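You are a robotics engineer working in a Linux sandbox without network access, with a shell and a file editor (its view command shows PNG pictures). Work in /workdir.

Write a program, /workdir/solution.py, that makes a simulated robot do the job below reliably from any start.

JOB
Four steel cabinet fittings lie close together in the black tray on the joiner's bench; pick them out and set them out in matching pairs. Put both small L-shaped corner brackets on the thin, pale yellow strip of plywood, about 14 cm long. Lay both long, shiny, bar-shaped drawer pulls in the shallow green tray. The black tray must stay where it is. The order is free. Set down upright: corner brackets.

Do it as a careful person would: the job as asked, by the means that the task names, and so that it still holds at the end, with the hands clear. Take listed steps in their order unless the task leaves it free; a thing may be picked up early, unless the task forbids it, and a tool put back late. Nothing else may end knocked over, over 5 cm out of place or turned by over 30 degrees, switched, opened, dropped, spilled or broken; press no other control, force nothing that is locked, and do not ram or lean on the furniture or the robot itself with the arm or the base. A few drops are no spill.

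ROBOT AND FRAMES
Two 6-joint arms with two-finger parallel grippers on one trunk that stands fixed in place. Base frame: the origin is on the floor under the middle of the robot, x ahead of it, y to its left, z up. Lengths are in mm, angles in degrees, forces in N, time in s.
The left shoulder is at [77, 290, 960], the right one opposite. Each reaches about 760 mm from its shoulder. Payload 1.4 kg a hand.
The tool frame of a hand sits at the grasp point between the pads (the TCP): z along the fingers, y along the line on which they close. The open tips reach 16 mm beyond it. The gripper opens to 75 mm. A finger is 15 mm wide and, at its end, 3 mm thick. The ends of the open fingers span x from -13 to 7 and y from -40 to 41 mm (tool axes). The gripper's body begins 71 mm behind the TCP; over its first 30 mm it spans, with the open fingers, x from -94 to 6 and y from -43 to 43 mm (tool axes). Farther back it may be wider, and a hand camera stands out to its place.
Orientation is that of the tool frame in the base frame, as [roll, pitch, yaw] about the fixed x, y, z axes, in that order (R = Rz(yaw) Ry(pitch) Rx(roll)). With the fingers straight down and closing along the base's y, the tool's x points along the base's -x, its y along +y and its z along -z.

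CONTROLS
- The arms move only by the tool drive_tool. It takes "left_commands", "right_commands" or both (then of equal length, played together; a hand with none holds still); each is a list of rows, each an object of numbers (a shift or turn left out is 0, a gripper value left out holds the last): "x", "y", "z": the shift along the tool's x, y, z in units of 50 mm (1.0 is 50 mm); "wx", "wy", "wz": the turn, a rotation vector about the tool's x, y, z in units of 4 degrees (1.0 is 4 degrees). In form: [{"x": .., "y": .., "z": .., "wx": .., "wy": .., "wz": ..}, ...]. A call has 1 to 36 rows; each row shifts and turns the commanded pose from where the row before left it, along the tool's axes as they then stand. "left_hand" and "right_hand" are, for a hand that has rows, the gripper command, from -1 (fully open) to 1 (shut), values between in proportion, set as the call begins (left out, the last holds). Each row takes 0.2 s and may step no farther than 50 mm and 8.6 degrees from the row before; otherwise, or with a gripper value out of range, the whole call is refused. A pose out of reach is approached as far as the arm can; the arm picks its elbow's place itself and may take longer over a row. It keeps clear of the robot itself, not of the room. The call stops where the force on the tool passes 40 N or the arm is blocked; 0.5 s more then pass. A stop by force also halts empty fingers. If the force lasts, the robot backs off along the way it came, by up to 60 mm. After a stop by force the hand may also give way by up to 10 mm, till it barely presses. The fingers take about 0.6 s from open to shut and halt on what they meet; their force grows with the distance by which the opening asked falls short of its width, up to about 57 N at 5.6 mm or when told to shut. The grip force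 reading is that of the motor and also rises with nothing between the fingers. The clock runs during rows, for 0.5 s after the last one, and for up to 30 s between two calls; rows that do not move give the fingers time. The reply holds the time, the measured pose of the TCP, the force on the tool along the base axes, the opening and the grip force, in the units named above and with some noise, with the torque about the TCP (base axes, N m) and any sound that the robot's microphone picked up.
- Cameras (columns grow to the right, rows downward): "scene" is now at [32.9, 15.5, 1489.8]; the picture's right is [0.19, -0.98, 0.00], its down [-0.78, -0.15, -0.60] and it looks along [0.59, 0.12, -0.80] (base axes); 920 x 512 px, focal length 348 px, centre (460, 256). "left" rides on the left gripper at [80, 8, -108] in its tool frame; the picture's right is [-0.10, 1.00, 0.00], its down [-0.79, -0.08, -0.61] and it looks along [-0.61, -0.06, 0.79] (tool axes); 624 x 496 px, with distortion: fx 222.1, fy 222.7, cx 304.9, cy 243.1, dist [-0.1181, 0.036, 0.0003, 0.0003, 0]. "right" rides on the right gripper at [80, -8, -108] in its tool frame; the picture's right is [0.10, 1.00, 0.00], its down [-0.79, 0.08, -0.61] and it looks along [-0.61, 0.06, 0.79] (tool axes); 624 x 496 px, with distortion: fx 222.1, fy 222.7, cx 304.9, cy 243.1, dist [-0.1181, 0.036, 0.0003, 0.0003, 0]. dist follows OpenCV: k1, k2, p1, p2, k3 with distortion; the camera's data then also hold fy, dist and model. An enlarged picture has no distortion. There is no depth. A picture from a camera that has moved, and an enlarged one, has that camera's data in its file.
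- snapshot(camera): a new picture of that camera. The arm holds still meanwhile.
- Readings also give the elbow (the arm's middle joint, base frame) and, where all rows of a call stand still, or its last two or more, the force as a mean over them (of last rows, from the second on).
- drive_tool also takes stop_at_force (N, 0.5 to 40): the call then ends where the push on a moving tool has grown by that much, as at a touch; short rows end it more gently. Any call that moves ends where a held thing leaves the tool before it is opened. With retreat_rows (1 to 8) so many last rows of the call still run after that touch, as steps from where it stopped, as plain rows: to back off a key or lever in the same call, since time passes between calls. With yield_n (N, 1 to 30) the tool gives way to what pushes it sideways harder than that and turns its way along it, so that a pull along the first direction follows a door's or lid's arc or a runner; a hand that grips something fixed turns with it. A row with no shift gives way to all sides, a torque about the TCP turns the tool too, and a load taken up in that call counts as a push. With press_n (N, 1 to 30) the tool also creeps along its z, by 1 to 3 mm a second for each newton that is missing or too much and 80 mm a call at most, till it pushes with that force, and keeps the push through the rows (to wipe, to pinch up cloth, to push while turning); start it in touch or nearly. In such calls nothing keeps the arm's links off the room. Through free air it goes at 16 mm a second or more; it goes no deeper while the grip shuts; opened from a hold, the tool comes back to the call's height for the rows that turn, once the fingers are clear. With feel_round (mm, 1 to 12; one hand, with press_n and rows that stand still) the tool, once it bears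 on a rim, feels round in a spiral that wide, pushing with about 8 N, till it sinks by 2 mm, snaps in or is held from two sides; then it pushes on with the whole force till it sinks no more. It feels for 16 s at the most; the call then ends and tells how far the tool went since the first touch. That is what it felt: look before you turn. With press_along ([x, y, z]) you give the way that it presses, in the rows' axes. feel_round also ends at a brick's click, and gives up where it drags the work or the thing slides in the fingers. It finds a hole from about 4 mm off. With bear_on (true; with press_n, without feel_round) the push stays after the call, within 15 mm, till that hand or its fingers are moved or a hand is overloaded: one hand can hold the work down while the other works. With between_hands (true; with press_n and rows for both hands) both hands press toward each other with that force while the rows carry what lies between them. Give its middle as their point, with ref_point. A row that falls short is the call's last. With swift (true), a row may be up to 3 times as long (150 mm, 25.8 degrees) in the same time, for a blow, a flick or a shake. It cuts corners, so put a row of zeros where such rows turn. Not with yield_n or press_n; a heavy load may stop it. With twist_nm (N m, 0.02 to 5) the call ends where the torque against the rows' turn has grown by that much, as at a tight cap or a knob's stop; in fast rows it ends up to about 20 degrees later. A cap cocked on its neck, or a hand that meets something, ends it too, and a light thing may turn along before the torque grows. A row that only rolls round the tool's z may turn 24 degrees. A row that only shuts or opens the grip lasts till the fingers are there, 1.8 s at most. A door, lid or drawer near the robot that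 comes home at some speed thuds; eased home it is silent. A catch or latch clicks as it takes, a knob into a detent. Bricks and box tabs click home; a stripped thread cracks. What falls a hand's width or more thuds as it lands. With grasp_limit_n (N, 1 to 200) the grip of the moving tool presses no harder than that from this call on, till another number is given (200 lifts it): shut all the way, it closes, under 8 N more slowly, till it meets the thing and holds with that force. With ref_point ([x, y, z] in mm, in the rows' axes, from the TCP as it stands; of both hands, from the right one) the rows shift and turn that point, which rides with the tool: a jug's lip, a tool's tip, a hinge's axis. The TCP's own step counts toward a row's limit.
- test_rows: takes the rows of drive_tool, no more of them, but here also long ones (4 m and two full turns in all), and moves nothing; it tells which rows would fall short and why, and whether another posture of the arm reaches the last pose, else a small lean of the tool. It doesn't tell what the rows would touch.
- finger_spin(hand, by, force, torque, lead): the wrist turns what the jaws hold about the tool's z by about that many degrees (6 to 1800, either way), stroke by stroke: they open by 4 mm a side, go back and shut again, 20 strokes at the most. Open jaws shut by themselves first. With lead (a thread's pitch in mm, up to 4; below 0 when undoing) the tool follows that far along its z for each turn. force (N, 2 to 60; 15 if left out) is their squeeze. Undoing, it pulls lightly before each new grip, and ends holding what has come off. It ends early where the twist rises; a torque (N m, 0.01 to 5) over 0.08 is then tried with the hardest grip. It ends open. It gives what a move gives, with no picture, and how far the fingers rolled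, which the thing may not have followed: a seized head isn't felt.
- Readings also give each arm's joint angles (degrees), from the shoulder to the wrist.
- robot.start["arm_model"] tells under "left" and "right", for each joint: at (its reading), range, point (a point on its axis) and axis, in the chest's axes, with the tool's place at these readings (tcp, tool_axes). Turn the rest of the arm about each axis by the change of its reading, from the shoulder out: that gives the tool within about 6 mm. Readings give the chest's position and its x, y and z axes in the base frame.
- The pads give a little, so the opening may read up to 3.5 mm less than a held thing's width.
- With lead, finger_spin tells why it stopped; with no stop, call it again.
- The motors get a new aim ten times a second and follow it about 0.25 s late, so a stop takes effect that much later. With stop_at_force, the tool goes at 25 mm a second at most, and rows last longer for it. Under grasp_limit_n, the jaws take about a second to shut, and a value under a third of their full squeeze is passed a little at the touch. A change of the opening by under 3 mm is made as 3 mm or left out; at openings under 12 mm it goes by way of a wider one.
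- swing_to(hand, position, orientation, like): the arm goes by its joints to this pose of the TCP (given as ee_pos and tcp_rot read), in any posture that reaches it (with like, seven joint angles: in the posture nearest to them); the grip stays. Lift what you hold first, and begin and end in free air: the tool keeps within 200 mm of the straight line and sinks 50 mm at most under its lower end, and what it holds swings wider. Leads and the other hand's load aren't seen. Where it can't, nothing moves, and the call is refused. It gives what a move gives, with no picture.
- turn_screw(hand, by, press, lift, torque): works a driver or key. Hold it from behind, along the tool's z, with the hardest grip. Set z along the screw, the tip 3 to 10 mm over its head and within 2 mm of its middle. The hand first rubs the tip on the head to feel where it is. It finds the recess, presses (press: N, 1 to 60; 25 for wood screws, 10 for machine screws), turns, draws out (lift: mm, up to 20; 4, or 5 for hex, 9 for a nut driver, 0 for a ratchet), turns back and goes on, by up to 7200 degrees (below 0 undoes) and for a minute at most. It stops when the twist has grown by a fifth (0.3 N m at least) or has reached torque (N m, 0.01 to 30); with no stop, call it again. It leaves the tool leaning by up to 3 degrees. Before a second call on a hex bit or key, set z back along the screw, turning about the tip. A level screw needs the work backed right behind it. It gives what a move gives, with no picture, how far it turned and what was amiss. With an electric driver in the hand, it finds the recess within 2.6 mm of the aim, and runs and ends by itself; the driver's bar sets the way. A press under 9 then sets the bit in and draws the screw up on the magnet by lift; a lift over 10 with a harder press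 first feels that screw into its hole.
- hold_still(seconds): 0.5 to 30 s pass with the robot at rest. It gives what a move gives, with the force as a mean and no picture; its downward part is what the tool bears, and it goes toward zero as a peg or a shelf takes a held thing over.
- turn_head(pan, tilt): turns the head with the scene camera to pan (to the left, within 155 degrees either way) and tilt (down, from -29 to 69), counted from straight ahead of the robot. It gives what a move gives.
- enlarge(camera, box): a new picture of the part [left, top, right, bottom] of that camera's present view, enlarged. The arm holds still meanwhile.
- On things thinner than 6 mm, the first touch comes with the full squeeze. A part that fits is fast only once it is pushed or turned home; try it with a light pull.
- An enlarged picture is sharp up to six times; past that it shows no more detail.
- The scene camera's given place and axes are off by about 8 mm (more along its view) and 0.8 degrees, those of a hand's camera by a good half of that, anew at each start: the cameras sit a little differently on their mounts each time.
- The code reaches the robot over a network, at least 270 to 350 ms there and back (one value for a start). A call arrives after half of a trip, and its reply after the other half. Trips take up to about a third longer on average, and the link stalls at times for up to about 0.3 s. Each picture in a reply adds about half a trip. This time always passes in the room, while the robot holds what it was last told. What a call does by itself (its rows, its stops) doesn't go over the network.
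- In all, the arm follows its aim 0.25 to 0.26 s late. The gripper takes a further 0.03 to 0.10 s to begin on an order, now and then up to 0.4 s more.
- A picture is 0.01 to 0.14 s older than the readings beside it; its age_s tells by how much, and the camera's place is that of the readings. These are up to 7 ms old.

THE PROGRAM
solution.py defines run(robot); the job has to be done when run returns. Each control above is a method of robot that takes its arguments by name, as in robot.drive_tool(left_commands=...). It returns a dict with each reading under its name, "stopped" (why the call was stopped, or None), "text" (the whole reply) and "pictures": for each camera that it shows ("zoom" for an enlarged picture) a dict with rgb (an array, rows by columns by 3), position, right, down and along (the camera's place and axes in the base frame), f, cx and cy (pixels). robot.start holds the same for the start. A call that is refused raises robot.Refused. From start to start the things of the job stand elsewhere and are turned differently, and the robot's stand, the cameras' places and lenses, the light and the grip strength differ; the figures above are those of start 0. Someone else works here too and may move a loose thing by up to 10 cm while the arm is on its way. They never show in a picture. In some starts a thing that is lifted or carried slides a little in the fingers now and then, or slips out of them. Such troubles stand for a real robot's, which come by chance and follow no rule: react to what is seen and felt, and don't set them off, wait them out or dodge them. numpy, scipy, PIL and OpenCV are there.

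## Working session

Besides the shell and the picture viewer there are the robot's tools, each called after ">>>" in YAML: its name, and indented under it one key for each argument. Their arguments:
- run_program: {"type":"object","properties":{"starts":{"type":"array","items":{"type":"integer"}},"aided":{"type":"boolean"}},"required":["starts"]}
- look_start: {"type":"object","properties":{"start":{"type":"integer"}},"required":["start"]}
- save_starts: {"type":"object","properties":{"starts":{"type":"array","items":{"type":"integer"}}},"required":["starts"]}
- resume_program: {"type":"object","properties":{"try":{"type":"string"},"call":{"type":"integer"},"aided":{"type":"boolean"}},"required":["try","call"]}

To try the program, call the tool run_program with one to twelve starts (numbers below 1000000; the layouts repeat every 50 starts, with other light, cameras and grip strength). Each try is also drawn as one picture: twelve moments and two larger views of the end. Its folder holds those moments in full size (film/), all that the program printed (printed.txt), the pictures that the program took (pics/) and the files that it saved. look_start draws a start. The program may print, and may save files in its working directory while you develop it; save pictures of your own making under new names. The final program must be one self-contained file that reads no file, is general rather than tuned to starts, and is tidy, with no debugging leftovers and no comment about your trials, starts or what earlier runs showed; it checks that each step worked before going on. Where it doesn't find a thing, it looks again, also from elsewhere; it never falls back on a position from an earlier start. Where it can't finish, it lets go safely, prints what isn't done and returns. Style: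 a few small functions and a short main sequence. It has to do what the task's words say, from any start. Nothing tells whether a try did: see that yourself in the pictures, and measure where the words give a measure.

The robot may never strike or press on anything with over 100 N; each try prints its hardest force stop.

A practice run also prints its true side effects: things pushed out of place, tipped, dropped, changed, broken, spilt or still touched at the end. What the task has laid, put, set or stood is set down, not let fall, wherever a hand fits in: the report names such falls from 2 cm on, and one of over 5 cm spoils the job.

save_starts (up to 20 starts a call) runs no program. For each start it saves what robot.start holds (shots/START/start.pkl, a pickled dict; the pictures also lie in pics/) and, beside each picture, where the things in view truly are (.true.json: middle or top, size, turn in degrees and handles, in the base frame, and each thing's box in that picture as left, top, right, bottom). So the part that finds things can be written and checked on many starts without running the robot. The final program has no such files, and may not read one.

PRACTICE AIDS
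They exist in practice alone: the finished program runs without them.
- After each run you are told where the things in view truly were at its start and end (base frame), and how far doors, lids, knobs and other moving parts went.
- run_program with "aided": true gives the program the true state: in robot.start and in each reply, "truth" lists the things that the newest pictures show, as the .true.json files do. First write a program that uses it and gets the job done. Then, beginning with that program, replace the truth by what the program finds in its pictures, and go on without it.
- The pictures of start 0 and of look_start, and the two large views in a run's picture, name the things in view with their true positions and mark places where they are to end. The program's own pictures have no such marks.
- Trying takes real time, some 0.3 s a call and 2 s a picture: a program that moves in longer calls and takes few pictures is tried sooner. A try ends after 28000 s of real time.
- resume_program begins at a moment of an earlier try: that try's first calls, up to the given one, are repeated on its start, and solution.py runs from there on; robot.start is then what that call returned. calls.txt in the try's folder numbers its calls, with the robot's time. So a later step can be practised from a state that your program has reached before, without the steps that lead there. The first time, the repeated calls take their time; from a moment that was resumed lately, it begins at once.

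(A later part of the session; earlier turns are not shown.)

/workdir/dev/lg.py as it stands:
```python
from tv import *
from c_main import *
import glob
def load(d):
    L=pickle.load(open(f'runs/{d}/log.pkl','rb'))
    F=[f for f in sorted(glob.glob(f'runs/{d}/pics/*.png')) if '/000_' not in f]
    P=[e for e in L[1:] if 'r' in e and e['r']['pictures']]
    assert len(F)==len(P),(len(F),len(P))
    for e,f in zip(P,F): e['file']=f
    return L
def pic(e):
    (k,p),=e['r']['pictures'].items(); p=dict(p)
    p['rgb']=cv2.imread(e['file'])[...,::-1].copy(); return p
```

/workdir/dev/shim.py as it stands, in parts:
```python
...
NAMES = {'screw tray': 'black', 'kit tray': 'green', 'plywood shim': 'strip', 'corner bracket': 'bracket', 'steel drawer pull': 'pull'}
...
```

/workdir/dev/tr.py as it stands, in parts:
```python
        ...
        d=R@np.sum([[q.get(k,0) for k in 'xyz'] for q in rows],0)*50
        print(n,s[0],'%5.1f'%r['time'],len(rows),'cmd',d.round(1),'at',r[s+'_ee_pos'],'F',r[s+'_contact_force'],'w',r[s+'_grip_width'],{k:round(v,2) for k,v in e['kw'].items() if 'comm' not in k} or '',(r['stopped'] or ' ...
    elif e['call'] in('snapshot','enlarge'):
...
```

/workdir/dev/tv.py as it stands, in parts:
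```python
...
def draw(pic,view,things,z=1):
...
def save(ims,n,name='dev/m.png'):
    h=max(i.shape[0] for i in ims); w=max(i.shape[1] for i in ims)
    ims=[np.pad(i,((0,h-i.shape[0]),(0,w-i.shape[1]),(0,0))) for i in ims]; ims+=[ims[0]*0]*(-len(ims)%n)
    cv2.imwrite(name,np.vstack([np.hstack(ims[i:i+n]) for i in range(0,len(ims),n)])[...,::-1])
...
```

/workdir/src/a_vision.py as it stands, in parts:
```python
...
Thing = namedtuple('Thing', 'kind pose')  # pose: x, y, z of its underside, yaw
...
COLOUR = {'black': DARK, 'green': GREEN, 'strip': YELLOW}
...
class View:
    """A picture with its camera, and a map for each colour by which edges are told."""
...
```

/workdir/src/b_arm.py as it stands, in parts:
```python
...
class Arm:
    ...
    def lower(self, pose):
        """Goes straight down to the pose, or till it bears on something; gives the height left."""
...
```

```bash
cd /workdir; cat > dev/scan.py <<'E'
from lg import *
for d in sorted(glob.glob('runs/'+sys.argv[1])):
    d=d[5:]; L=load(d); last={}; out=[]; tag=''
    for e in L:
        if e['call']=='note':
            dv=(e['pose']-e['goal'])[:3,3]
            if e['tag'] in('down','placed'): out.append('%s%s(%.0f,%.0f,%.0f)'%(e['side'][0],e['tag'][0],*dv))
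        if 'r' in e and e['r'].get('truth') and e['r']['pictures']:
            for t in e['r']['truth']:
                k=NAMES.get(t['name'])
                if k in COLOUR and 'centre' in t:
                    c=np.r_[t['centre'][:2],t['yaw']]
                    if k in last and abs(c-last[k]).max()>=2: out.append('**%s%s@%d**'%(k,(c-last[k]).astype(int).tolist(),e['n']))
                    if k not in last or abs(c-last[k]).max()>=2: last[k]=c
                elif k and 'centre' in t and t['centre'][2]>858 and tag!=e['n']: out.append('t%d'%t['tilt'])
        if 'r' in e and e['r'].get('stopped'): out.append('STOP@%d'%e['n'])
        if 'r' in e and 'out of reach' in e['r'].get('text',''): 
            if not out or out[-1][:3]!='oor': out.append('oor@%d'%e['n'])
        if 'r' in e and 'sound' in e['r'].get('text','').lower(): out.append('SOUND@%d'%e['n'])
    print(d,' '.join(out))
E
python3 dev/scan.py '010*'
```

```text
010_start0 ld(1,-0,-0) t1 **black[0, 2, 0]@40** t2 lp(-0,1,0) rd(1,-1,-3) t4 t13 rp(6,2,10) ld(-1,1,-0) t1 **black[1, 3, -1]@112** t1 lp(1,2,0) rd(-1,-0,-5) t24 **black[0, -2, 0]@147** t3 rp(4,2,3)
010_start17 ld(-0,0,-0) t1 t1 lp(2,-0,0) ld(-1,-0,-2) t6 t2 t3 lp(0,-0,-2) ld(1,-0,1) t2 t3 lp(1,-0,0) rd(0,0,1) t1 t0 t1 rp(-0,-1,-1)
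010_start26 ld(-0,-0,0) t2 t1 lp(-1,0,-0) rd(-0,-0,-1) t1 t1 t1 rp(2,1,-1) ld(-1,1,1) t1 **black[1, -5, 1]@112** t1 lp(0,-0,-1)
010_start29 rd(1,2,0) t2 t2 t1 rp(0,1,-1) ld(-1,0,1) t2 **black[0, 2, -1]@75** t3 lp(0,-2,-0) **green[0, -4, 1]@91** ld(-1,1,1) t1 **black[1, 4, 1]@110** t1 lp(1,0,-0) ld(0,0,1) t0 t2 t1 lp(0,-0,-1)
010_start3 rd(-1,1,-5) t2 t2 t0 rp(-1,-0,0) ld(0,-0,1) t0 t1 lp(2,0,-1) ld(-1,2,-6) t2 **black[1, -5, 1]@115** t2 t1 lp(3,-3,0) ld(1,-2,1) t1 t1 lp(1,-0,-0)
010_start36 rd(-1,0,-2) t4 t1 t1 rp(1,1,0) ld(1,-1,1) t0 t2 lp(1,-0,-1) rd(-0,-1,-2) t20 t4 t1 rp(-1,-0,-2) ld(3,-4,1) t0 t2 lp(5,-3,-0)
010_start5 rd(-0,1,-0) t1 t9 t3 rp(-1,-0,0) oor@50 ld(0,-0,1) t2 t1 lp(-1,1,-1) rd(0,1,0) t16 t8 oor@111 t10 oor@118 rp(21,-39,36) oor@135
010_start8 ld(0,-1,1) t1 **black[0, 2, 0]@38** t1 lp(-1,0,0) ld(0,-1,1) t1 t7 t3 lp(1,-0,-0) ld(-0,-0,0) t1 **black[0, 2, 0]@112** t0 lp(-0,-1,-0) rd(2,1,-2) t1 t4 t1 rp(1,0,-1)
```

```bash
cd /workdir; for a in "010_start26 98 112" "010_start29 96 110" "010_start3 101 115"; do python3 dev/tr.py $a t | sed 's/gre[^ ]* //; s/str[^ ]* //' | cut -c1-150; echo; done
```

```text
98 /119_left.png bra589,-80,828/-12/0 bra557,7,824/0/0 bla540,41,822/0/0 pul530,41,809/-1/2 pul576,202,809/-1/2
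   look [  9.8 -10.1   3.6] [ 0.9 -2.5  0.3] [0.7  0.69 0.81 0.53 0.64 0.86 0.38]
99 l 166.6 5 cmd [0. 0. 0.] at [512.7, 21.3, 902.0] F [0.7, -2.2, 1.7] w 31.1 {'left_hand': 0.17}  
100 l 168.0 3 cmd [ -3.4  13.  -25.8] at [510.0, 35.2, 874.6] F [2.8, -2.4, 1.4] w 31.1   
101 /122_left.png bra589,-80,828/-12/0 bra557,7,824/0/0 bla540,41,822/0/0 pul530,41,809/-1/2 pul576,202,809/-1/2
   look [0.4 0.8 0.1] [-0.2 -0.2 -0.1] [0.72 0.56 0.76 0.45 0.   0.95 0.44]
102 l 171.1 2 cmd [-0.2 -1.8 -6.6] at [511.3, 33.1, 872.1] F [0.6, -0.2, 1.8] w 31.1   
103 l 172.8 4 cmd [ -1.5   0.5 -15.9] at [509.6, 33.8, 856.8] F [-0.7, -0.2, 1.7] w 31.1 {'stop_at_force': 18}  
104 l 174.5 4 cmd [  0.3  -0.4 -16. ] at [509.3, 33.7, 840.7] F [0.1, -0.5, 1.6] w 31.1 {'stop_at_force': 18}  
105 l 176.1 4 cmd [  0.4  -0.1 -15.9] at [508.7, 33.8, 822.0] F [-4.7, 3.1, 0.1] w 31.1 {'stop_at_force': 18}  
106 l 177.4 2 cmd [-0.   0.  -4.3] at [508.7, 34.2, 819.4] F [-2.2, 0.9, 1.3] w 31.1 {'stop_at_force': 18}  
    down [-1.1  0.7  0.7]
107 l 179.4 5 cmd [0. 0. 0.] at [510.2, 34.0, 819.5] F [2.1, -1.9, 1.7] w 10.0 {'left_hand': 1.0}  
    shut [0.4 0.5 0.9]
108 l 180.8 3 cmd [ 5.8 -3.4 17.7] at [512.2, 32.6, 823.7] F [0.4, -0.4, -1.2] w 10.0   
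109 l 182.1 2 cmd [-1.9  1.3  7.4] at [508.7, 34.2, 823.2] F [-0.9, -0.3, -2.4] w 10.0   
110 l 183.9 5 cmd [ 1.3 -0.  25.3] at [511.1, 33.0, 851.5] F [2.4, -0.9, -2.7] w 10.0   
111 l 185.5 4 cmd [-0.7  0.9 26. ] at [509.3, 34.5, 875.4] F [0.4, -0.1, -3.0] w 10.0   
    lifted [-0.5  1.  56.7]
112 /135_left.png bra589,-80,828/-12/0 bra558,3,824/2/0 bla541,35,822/1/0 pul530,41,864/-1/1 pul576,202,809/-1/2

96 l 162.7 3 cmd [ 14.7   5.8 -56.5] at [526.2, 60.7, 908.5] F [-0.9, 0.0, 1.2] w 22.0   
97 /118_left.png bra394,-162,828/-33/0 bra556,8,824/0/0 bla540,42,822/-1/0 pul562,194,809/-4/2 pul535,76,809/0/2
   look [-1.6 -4.8 -0.9] [-3.8  0.9  4.7] [0.78 0.65 0.   0.54 0.62 0.78 0.  ]
98 l 166.6 5 cmd [0. 0. 0.] at [526.1, 60.8, 908.2] F [-0.4, 0.5, 1.4] w 22.0 {'left_hand': 0.44}  
99 l 168.3 4 cmd [  7.1   3.9 -27.4] at [532.0, 63.4, 882.9] F [0.0, 1.0, 2.1] w 22.0   
100 /121_left.png bra394,-162,828/-33/0 bra556,8,824/0/0 bla540,42,822/-1/0 pul562,194,809/-4/2 pul535,76,809/0/2
   look [ 0.3 -0.1  0.3] [-0.3 -0.1 -0.2] [0.72 0.65 0.   0.51 0.57 0.86 0.  ]
101 l 171.7 3 cmd [  0.7   1.2 -10.5] at [533.1, 65.6, 870.8] F [-0.1, -0.4, 1.6] w 22.0   
102 l 173.3 4 cmd [ -0.2  -1.1 -16. ] at [533.5, 64.7, 855.6] F [-0.8, -0.4, 2.1] w 22.0 {'stop_at_force': 18}  
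103 l 175.0 4 cmd [ -0.7  -0.2 -16. ] at [532.3, 64.6, 840.1] F [0.3, 0.0, 1.8] w 22.0 {'stop_at_force': 18}  
104 l 176.7 4 cmd [  0.4  -0.1 -16. ] at [532.2, 65.6, 823.9] F [-0.1, 0.1, 1.7] w 22.0 {'stop_at_force': 18}  
    down [-0.6  1.1  1. ]
105 l 178.7 5 cmd [0. 0. 0.] at [532.1, 64.9, 823.5] F [-3.3, 2.0, 2.3] w 9.9 {'left_hand': 1.0}  
    shut [-0.6  0.4  0.6]
106 l 180.2 3 cmd [ 6.  -3.1 17.8] at [531.9, 65.1, 825.6] F [1.6, -0.7, -1.7] w 9.9   
107 l 181.6 3 cmd [ 0.3 -0.2  9.5] at [531.9, 65.6, 829.5] F [-0.4, 0.7, -2.8] w 9.9   
108 l 183.3 4 cmd [ 0.1 -0.7 23. ] at [533.3, 64.6, 851.2] F [0.2, 0.2, -3.1] w 9.9   
109 l 185.2 5 cmd [-1.2  0.3 30.3] at [532.0, 66.4, 880.3] F [0.1, -0.8, -2.1] w 9.9   
    lifted [-0.7  1.9 57.4]
110 /133_left.png bra394,-162,828/-33/0 bra557,13,824/0/0 bla541,46,822/0/0 pul562,194,809/-4/2 pul534,79,865/1/1

101 /124_left.png bra415,-87,828/3/0 bra557,6,824/1/0 bla540,40,822/0/0 pul500,199,809/3/2 pul535,75,809/0/2
   look [9.7 5.8 0.7] [-1.4  1.8  1.6] [0.   0.73 0.66 0.   0.51 0.98 0.66]
102 l 177.1 5 cmd [0. 0. 0.] at [547.2, 16.2, 899.5] F [-0.4, -0.4, -1.3] w 19.0 {'left_hand': 0.49}  
103 l 178.6 3 cmd [ -6.7 -11.1 -22.2] at [542.3, 6.2, 877.3] F [7.4, -2.1, 1.2] w 19.0   
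104 /127_left.png bra415,-87,828/3/0 bra557,6,824/1/0 bla540,40,822/0/0 pul500,199,809/3/2 pul535,75,809/0/2
   look [0.6 6.6 5.1] [ 1.5 -0.8  0.8] [0.   0.41 0.24 0.   0.5  0.98 0.62]
105 l 182.1 3 cmd [ -3.   -8.4 -12.1] at [541.4, 0.2, 868.4] F [-0.7, 0.9, -0.2] w 19.0   
106 l 183.3 2 cmd [-2.2 -2.3 -3.2] at [539.1, -2.8, 868.8] F [-0.3, 0.8, 0.0] w 19.0   
107 l 185.0 4 cmd [  0.2   0.7 -15.9] at [540.9, -3.9, 861.1] F [-1.1, 0.7, 1.9] w 19.0 {'stop_at_force': 18}  
108 l 186.8 4 cmd [ -1.5   1.4 -16. ] at [541.2, -6.2, 854.7] F [4.8, -2.2, 3.7] w 19.0 {'stop_at_force': 18}  
109 l 188.5 4 cmd [ -2.3   4.6 -16.1] at [537.8, 0.3, 829.9] F [1.7, 0.4, 1.4] w 19.0 {'stop_at_force': 18}  
    down [-1.4  2.4 -6.1]
110 l 190.6 5 cmd [0. 0. 0.] at [536.9, 0.9, 829.6] F [-3.5, 2.7, 1.3] w 2.1 {'left_hand': 1.0}  
    shut [-2.3  2.9 -6.4]
111 l 192.1 3 cmd [ 5.5 -3.3 19. ] at [538.2, 0.6, 833.7] F [4.4, -0.5, -0.6] w 2.1   
112 l 193.4 2 cmd [-1.2  0.3  7.5] at [535.5, 2.3, 834.2] F [5.8, -2.4, -2.3] w 2.1   
113 l 195.3 5 cmd [ 1.3 -1.4 24.4] at [537.1, 0.9, 859.2] F [-1.5, 1.2, -1.9] w 2.1   
114 l 197.0 4 cmd [-0.4  0.1 28.4] at [536.2, 2.0, 887.3] F [0.0, -0.7, -2.1] w 2.1   
    lifted [-3.   4.  51.4]
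115 /140_left.png bra415,-87,828/3/0 bra554,1,881/0/2 bla541,35,822/1/0 pul500,199,809/3/2 pul536,69,809/0/2
```

```bash
cd /workdir; sed -i "s/(r\['stopped'\] or '')\[:60\],'OOR' if 'out of reach' in r\['text'\] else '')/(r['stopped'] or '')[:60],'OOR' if 'out of reach' in r['text'] else '',TT(r) if 'tt' in sys.argv else '')/" dev/tr.py; sed -i "2i TT=lambda r:' '.join(NAMES[t['name']][:3]+'%d,%d,%d/%d/%d'%(*t['centre'],t['yaw'],t['tilt']) for t in sorted(r.get('truth',[]),key=lambda t:t['name']) if t['name'] in NAMES and 'centre' in t)" dev/tr.py; for a in "010_start26 104 112" "010_start29 103 110" "010_start0 104 112"; do python3 dev/tr.py $a tt | sed 's/gre[^ ]* //; s/str[^ ]* //; s/{.*}//; s/cmd \[[^]]*\]//' | cut -c1-190; echo; done
```

```text
104 l 174.5 4  at [509.3, 33.7, 840.7] F [0.1, -0.5, 1.6] w 31.1    bra589,-80,828/-12/0 bra557,7,824/0/0 bla540,41,822/0/0 pul530,41,809/-1/2 pul576,202,809/-1/2
105 l 176.1 4  at [508.7, 33.8, 822.0] F [-4.7, 3.1, 0.1] w 31.1    bra589,-80,828/-12/0 bra557,7,824/0/0 bla540,41,822/0/0 pul530,41,809/-1/2 pul576,202,809/-1/2
106 l 177.4 2  at [508.7, 34.2, 819.4] F [-2.2, 0.9, 1.3] w 31.1    bra589,-80,828/-12/0 bra557,7,824/0/0 bla540,41,822/0/0 pul530,41,809/-1/2 pul576,202,809/-1/2
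    down [-1.1  0.7  0.7]
107 l 179.4 5  at [510.2, 34.0, 819.5] F [2.1, -1.9, 1.7] w 10.0    bra589,-80,828/-12/0 bra558,3,824/2/0 bla541,35,822/1/0 pul531,40,809/-1/1 pul576,202,809/-1/2
    shut [0.4 0.5 0.9]
108 l 180.8 3  at [512.2, 32.6, 823.7] F [0.4, -0.4, -1.2] w 10.0    bra589,-80,828/-12/0 bra558,3,824/2/0 bla541,35,822/1/0 pul533,39,813/-1/1 pul576,202,809/-1/2
109 l 182.1 2  at [508.7, 34.2, 823.2] F [-0.9, -0.3, -2.4] w 10.0    bra589,-80,828/-12/0 bra558,3,824/2/0 bla541,35,822/1/0 pul530,41,812/-1/1 pul576,202,809/-1/2
110 l 183.9 5  at [511.1, 33.0, 851.5] F [2.4, -0.9, -2.7] w 10.0    bra589,-80,828/-12/0 bra558,3,824/2/0 bla541,35,822/1/0 pul532,40,841/-1/1 pul576,202,809/-1/2
111 l 185.5 4  at [509.3, 34.5, 875.4] F [0.4, -0.1, -3.0] w 10.0    bra589,-80,828/-12/0 bra558,3,824/2/0 bla541,35,822/1/0 pul530,41,864/-1/1 pul576,202,809/-1/2
    lifted [-0.5  1.  56.7]
112 /135_left.png bra589,-80,828/-12/0 bra558,3,824/2/0 bla541,35,822/1/0 pul530,41,864/-1/1 pul576,202,809/-1/2

103 l 175.0 4  at [532.3, 64.6, 840.1] F [0.3, 0.0, 1.8] w 22.0    bra394,-162,828/-33/0 bra556,8,824/0/0 bla540,42,822/-1/0 pul562,194,809/-4/2 pul535,76,809/0/2
104 l 176.7 4  at [532.2, 65.6, 823.9] F [-0.1, 0.1, 1.7] w 22.0    bra394,-162,828/-33/0 bra556,8,824/0/0 bla540,42,822/-1/0 pul562,194,809/-4/2 pul535,76,809/0/2
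    down [-0.6  1.1  1. ]
105 l 178.7 5  at [532.1, 64.9, 823.5] F [-3.3, 2.0, 2.3] w 9.9    bra394,-162,828/-33/0 bra557,13,824/0/0 bla541,45,822/0/0 pul562,194,809/-4/2 pul535,78,809/1/1
    shut [-0.6  0.4  0.6]
106 l 180.2 3  at [531.9, 65.1, 825.6] F [1.6, -0.7, -1.7] w 9.9    bra394,-162,828/-33/0 bra557,13,824/0/0 bla541,45,822/0/0 pul562,194,809/-4/2 pul535,79,810/1/1
107 l 181.6 3  at [531.9, 65.6, 829.5] F [-0.4, 0.7, -2.8] w 9.9    bra394,-162,828/-33/0 bra557,13,824/0/0 bla541,46,822/0/0 pul562,194,809/-4/2 pul534,79,814/1/1
108 l 183.3 4  at [533.3, 64.6, 851.2] F [0.2, 0.2, -3.1] w 9.9    bra394,-162,828/-33/0 bra557,13,824/0/0 bla541,46,822/0/0 pul562,194,809/-4/2 pul536,78,836/1/1
109 l 185.2 5  at [532.0, 66.4, 880.3] F [0.1, -0.8, -2.1] w 9.9    bra394,-162,828/-33/0 bra557,13,824/0/0 bla541,46,822/0/0 pul562,194,809/-4/2 pul534,79,865/1/1
    lifted [-0.7  1.9 57.4]
110 /133_left.png bra394,-162,828/-33/0 bra557,13,824/0/0 bla541,46,822/0/0 pul562,194,809/-4/2 pul534,79,865/1/1

104 l 172.1 4  at [558.6, 26.9, 848.4] F [1.0, -0.7, 1.4] w 35.0    bra558,-158,828/-43/0 bra607,9,824/0/0 bla590,42,822/0/0 pul581,43,809/-1/2 pul590,198,809/0/2
105 l 173.7 4  at [558.9, 27.1, 834.3] F [0.5, -0.1, 0.5] w 35.0    bra558,-158,828/-43/0 bra607,9,824/0/0 bla590,42,822/0/0 pul581,43,809/-1/2 pul590,198,809/0/2
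106 l 175.1 3  at [556.8, 28.8, 826.9] F [0.2, -0.5, 1.4] w 35.0    bra558,-158,828/-43/0 bra607,9,824/0/0 bla590,42,822/0/0 pul581,43,809/-1/2 pul590,198,809/0/2
    down [-1.1  0.5 -0.2]
107 l 177.1 5  at [557.0, 28.5, 826.9] F [-3.7, 1.7, 0.9] w 10.0    bra558,-158,828/-43/0 bra607,10,824/-1/0 bla591,45,822/-1/0 pul581,44,809/-1/1 pul590,198,809/0/2
    shut [-0.9  0.2 -0.2]
108 l 178.5 3  at [556.3, 29.5, 829.0] F [-3.8, 2.0, -1.8] w 10.0    bra558,-158,828/-43/0 bra607,10,824/-1/0 bla591,45,822/-1/0 pul580,45,810/-1/1 pul590,198,809/0/2
109 l 179.9 3  at [558.7, 27.3, 836.9] F [3.1, -1.5, -2.2] w 10.0    bra558,-158,828/-43/0 bra607,10,824/-1/0 bla591,45,822/-1/0 pul583,43,818/-1/1 pul590,198,809/0/2
110 l 181.5 4  at [555.3, 29.9, 848.6] F [2.1, -1.5, -2.6] w 10.0    bra558,-158,828/-43/0 bra607,10,824/-1/0 bla591,45,822/-1/0 pul579,46,829/-1/1 pul590,198,809/0/2
111 l 183.3 5  at [557.0, 28.6, 887.1] F [3.0, -1.6, -2.7] w 10.0    bra558,-158,828/-43/0 bra607,10,824/-1/0 bla591,45,822/-1/0 pul581,44,868/-1/1 pul590,198,809/0/2
    lifted [-0.9  0.3 60.1]
112 /136_left.png bra558,-158,828/-43/0 bra607,10,824/-1/0 bla591,45,822/-1/0 pul581,44,868/-1/1 pul590,198,809/0/2
```

```bash
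cd /workdir; cat > dev/lk.py <<'E'
from lg import *
ims=[]
for a in sys.argv[1:]:
    d,n=a.split(':'); L=load(d)
    i=next(i for i,e in enumerate(L) if e.get('n')==int(n)); p=pic(L[i]); k=L[i+1]
    v=View(p); v.camera=k['after']@k['lens']
    ims.append(draw(p,v,[Thing(*t) for t in k['things']],1)[:330])
save(ims,2)
E
python3 dev/lk.py 010_start3:101 010_start3:104 010_start5:94 010_start5:110 010_start0:66 010_start0:63; python3 - <<'E'
import sys; sys.path[:0]=['dev']
from lg import *
for d in sorted(glob.glob('runs/010*')):
    L=load(d[5:]); n=0; o=[]
    for e in L:
        n=e.get('n',n)
        if e['call']=='look':
            th=e['things']; i=int(np.argmin([np.hypot(*(t[1][:2]-e['focus'][:2])) for t in th[:3]]))
            o.append('%d%s%.0f/%.0f'%(n,th[i][0][0],e['shares'][i]*100,np.linalg.norm((e['after']-e['before'])[:3,3])))
    print(d[9:],' '.join(o))
E
```

```text
start0 24b72/13 27b71/2 42g76/4 45g71/1 62b63/15 65b78/2 76s88/11 78s82/2 98b64/13 101b64/2 114g87/3 117g87/1 134b73/13 137b77/2 149s76/10 151s60/2
start17 24b63/5 28b60/1 42g64/1 45g66/1 63b66/5 66b61/3 78s89/8 80s79/3 98b63/5 101b58/1 115g77/2 118g77/2 135b65/15 138b74/1 151s92/11 153s86/1
start26 24b69/15 27b65/1 40g79/3 42g76/2 60b65/17 63b78/1 76s95/7 79s97/2 98b69/15 101b56/1 114g87/2 116g87/2
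start29 25b67/16 28b67/2 41s94/10 43s82/2 61b67/4 64b68/1 77g65/1 80g64/1 97b65/5 100b65/0 112g79/1 115g82/1 133b64/10 138b65/1 152s96/11 155s99/2
start3 24b68/14 27b72/2 41s92/2 44s96/2 61b73/11 66b73/3 79g81/7 82g69/1 101b73/11 104b41/8 117s62/9 119s69/3 140b78/16 143b71/3 156g89/5 159g88/1
start36 24b66/11 27b64/3 38s98/9 40s98/2 58b64/13 61b67/1 75g76/4 77g77/1 97b66/14 100b71/4 111s96/19 114s77/1 132b61/14 136b61/2 151g83/5 153g68/1
start5 24b63/17 27b70/6 38s84/10 40s83/8 58b73/11 61b69/1 73g73/1 76g66/2 94b77/14 97b73/2 110s64/13 117s76/6 155s69/18 164s68/16 173s62/15 182s68/18 191s67/17
start8 24b65/11 27b61/0 40g68/6 43g68/2 60b80/8 64b61/4 76s87/15 78s94/12 96b68/9 100b61/2 114g86/4 117g83/2 134b68/15 138b79/2 153s90/11 155s87/1/workdir/dev/tv.py:26: RuntimeWarning: invalid value encountered in cast
  cv2.polylines(im,[np.round((view.pixels(to_world(t.pose,c))+.5)*z-.5).astype(np.int32)],True,(255,0,0),1)
Traceback (most recent call last):
  File "/workdir/dev/lk.py", line 5, in <module>
    i=next(i for i,e in enumerate(L) if e.get('n')==int(n)); p=pic(L[i]); k=L[i+1]
                                                               ~~~^^^^^^
  File "/workdir/dev/lg.py", line 12, in pic
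    (k,p),=e['r']['pictures'].items(); p=dict(p)
    ^^^^^^
ValueError: not enough values to unpack (expected 1, got 0)
```

```bash
cd /workdir; python3 dev/lk.py 010_start3:101 010_start3:104 010_start5:24 010_start5:27 010_start8:75 010_start8:78 2>&1 | tail -1;  python3 dev/lk.py 010_start3:101 010_start3:104 010_start5:24 010_start5:27 010_start8:76 010_start8:78 2>&1 | tail -1
```

```text
ValueError: not enough values to unpack (expected 1, got 0)
  cv2.polylines(im,[np.round((view.pixels(to_world(t.pose,c))+.5)*z-.5).astype(np.int32)],True,(255,0,0),1)
```

View /workdir/dev/m.png

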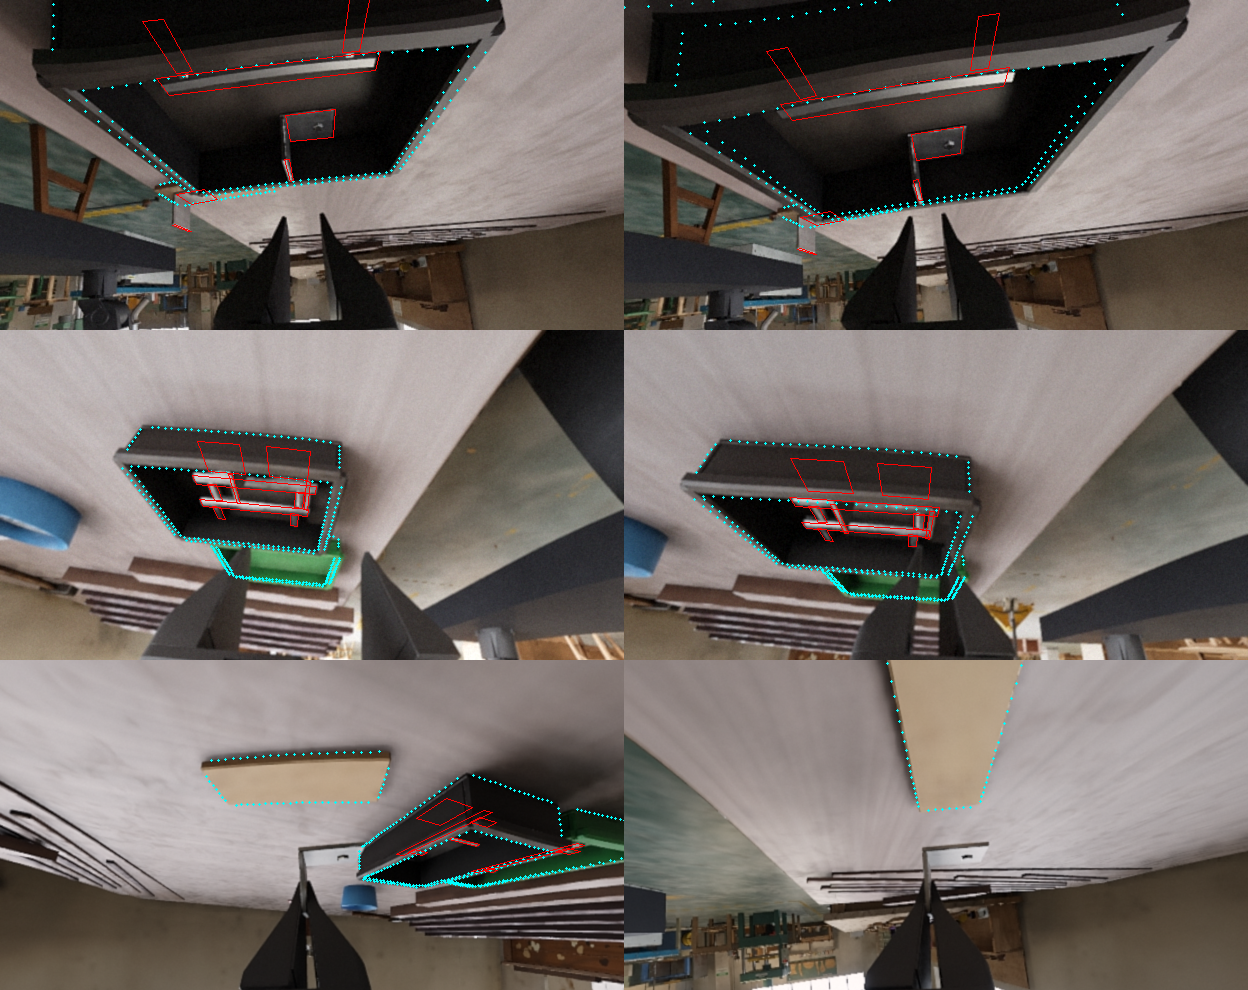

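```bash
cd /workdir; cat > dev/cl.py <<'E'
from lg import *
def closes(d):
    """(picture, camera, holder, holders, true fittings in map frame)"""
    L=load(d); out=[]
    for i,e in enumerate(L):
        if e['call']=='close':
            p=L[i-1]; sv=next((x for x in L[i:] if x['call']=='survey'),None)
            if sv: out.append(dict(e=p,camera=e['camera'],holder=Thing(*e['holder']),things=[Thing(*t) for t in sv['things']],name='%s:%d'%(d,p['n'])))
    return out
if __name__=='__main__':
    ims=[]
    for d,idx in (('010_start0',(12,14,4)),('010_start3',(12,14,7)),('010_start5',(9,11,4)),('010_start8',(12,14,7)),('010_start17',(12,14,10)),('010_start29',(12,14,4))):
        C=closes(d)
        for i in idx:
            im=pic(C[i]['e'])['rgb']; ims.append(cv2.resize(im,(500,int(500*im.shape[0]/im.shape[1])),interpolation=cv2.INTER_AREA)[:330]); 
    print(im.shape,C[i]['e']['r']['pictures'])
    save(ims[:9],3); save(ims[9:],3,'dev/m2.png')
E
python3 dev/cl.py
```

```text
(512, 920, 3) {'zoom': {'position': array([  33.4,   -0.1, 1488.5]), 'right': array([-0., -1.,  0.]), 'down': array([-0.81,  0.  , -0.59]), 'along': array([ 0.59, -0.  , -0.81]), 'f': 2384.0, 'cx': 580.5, 'cy': 293.6, 'age_s': 0.095}}
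```

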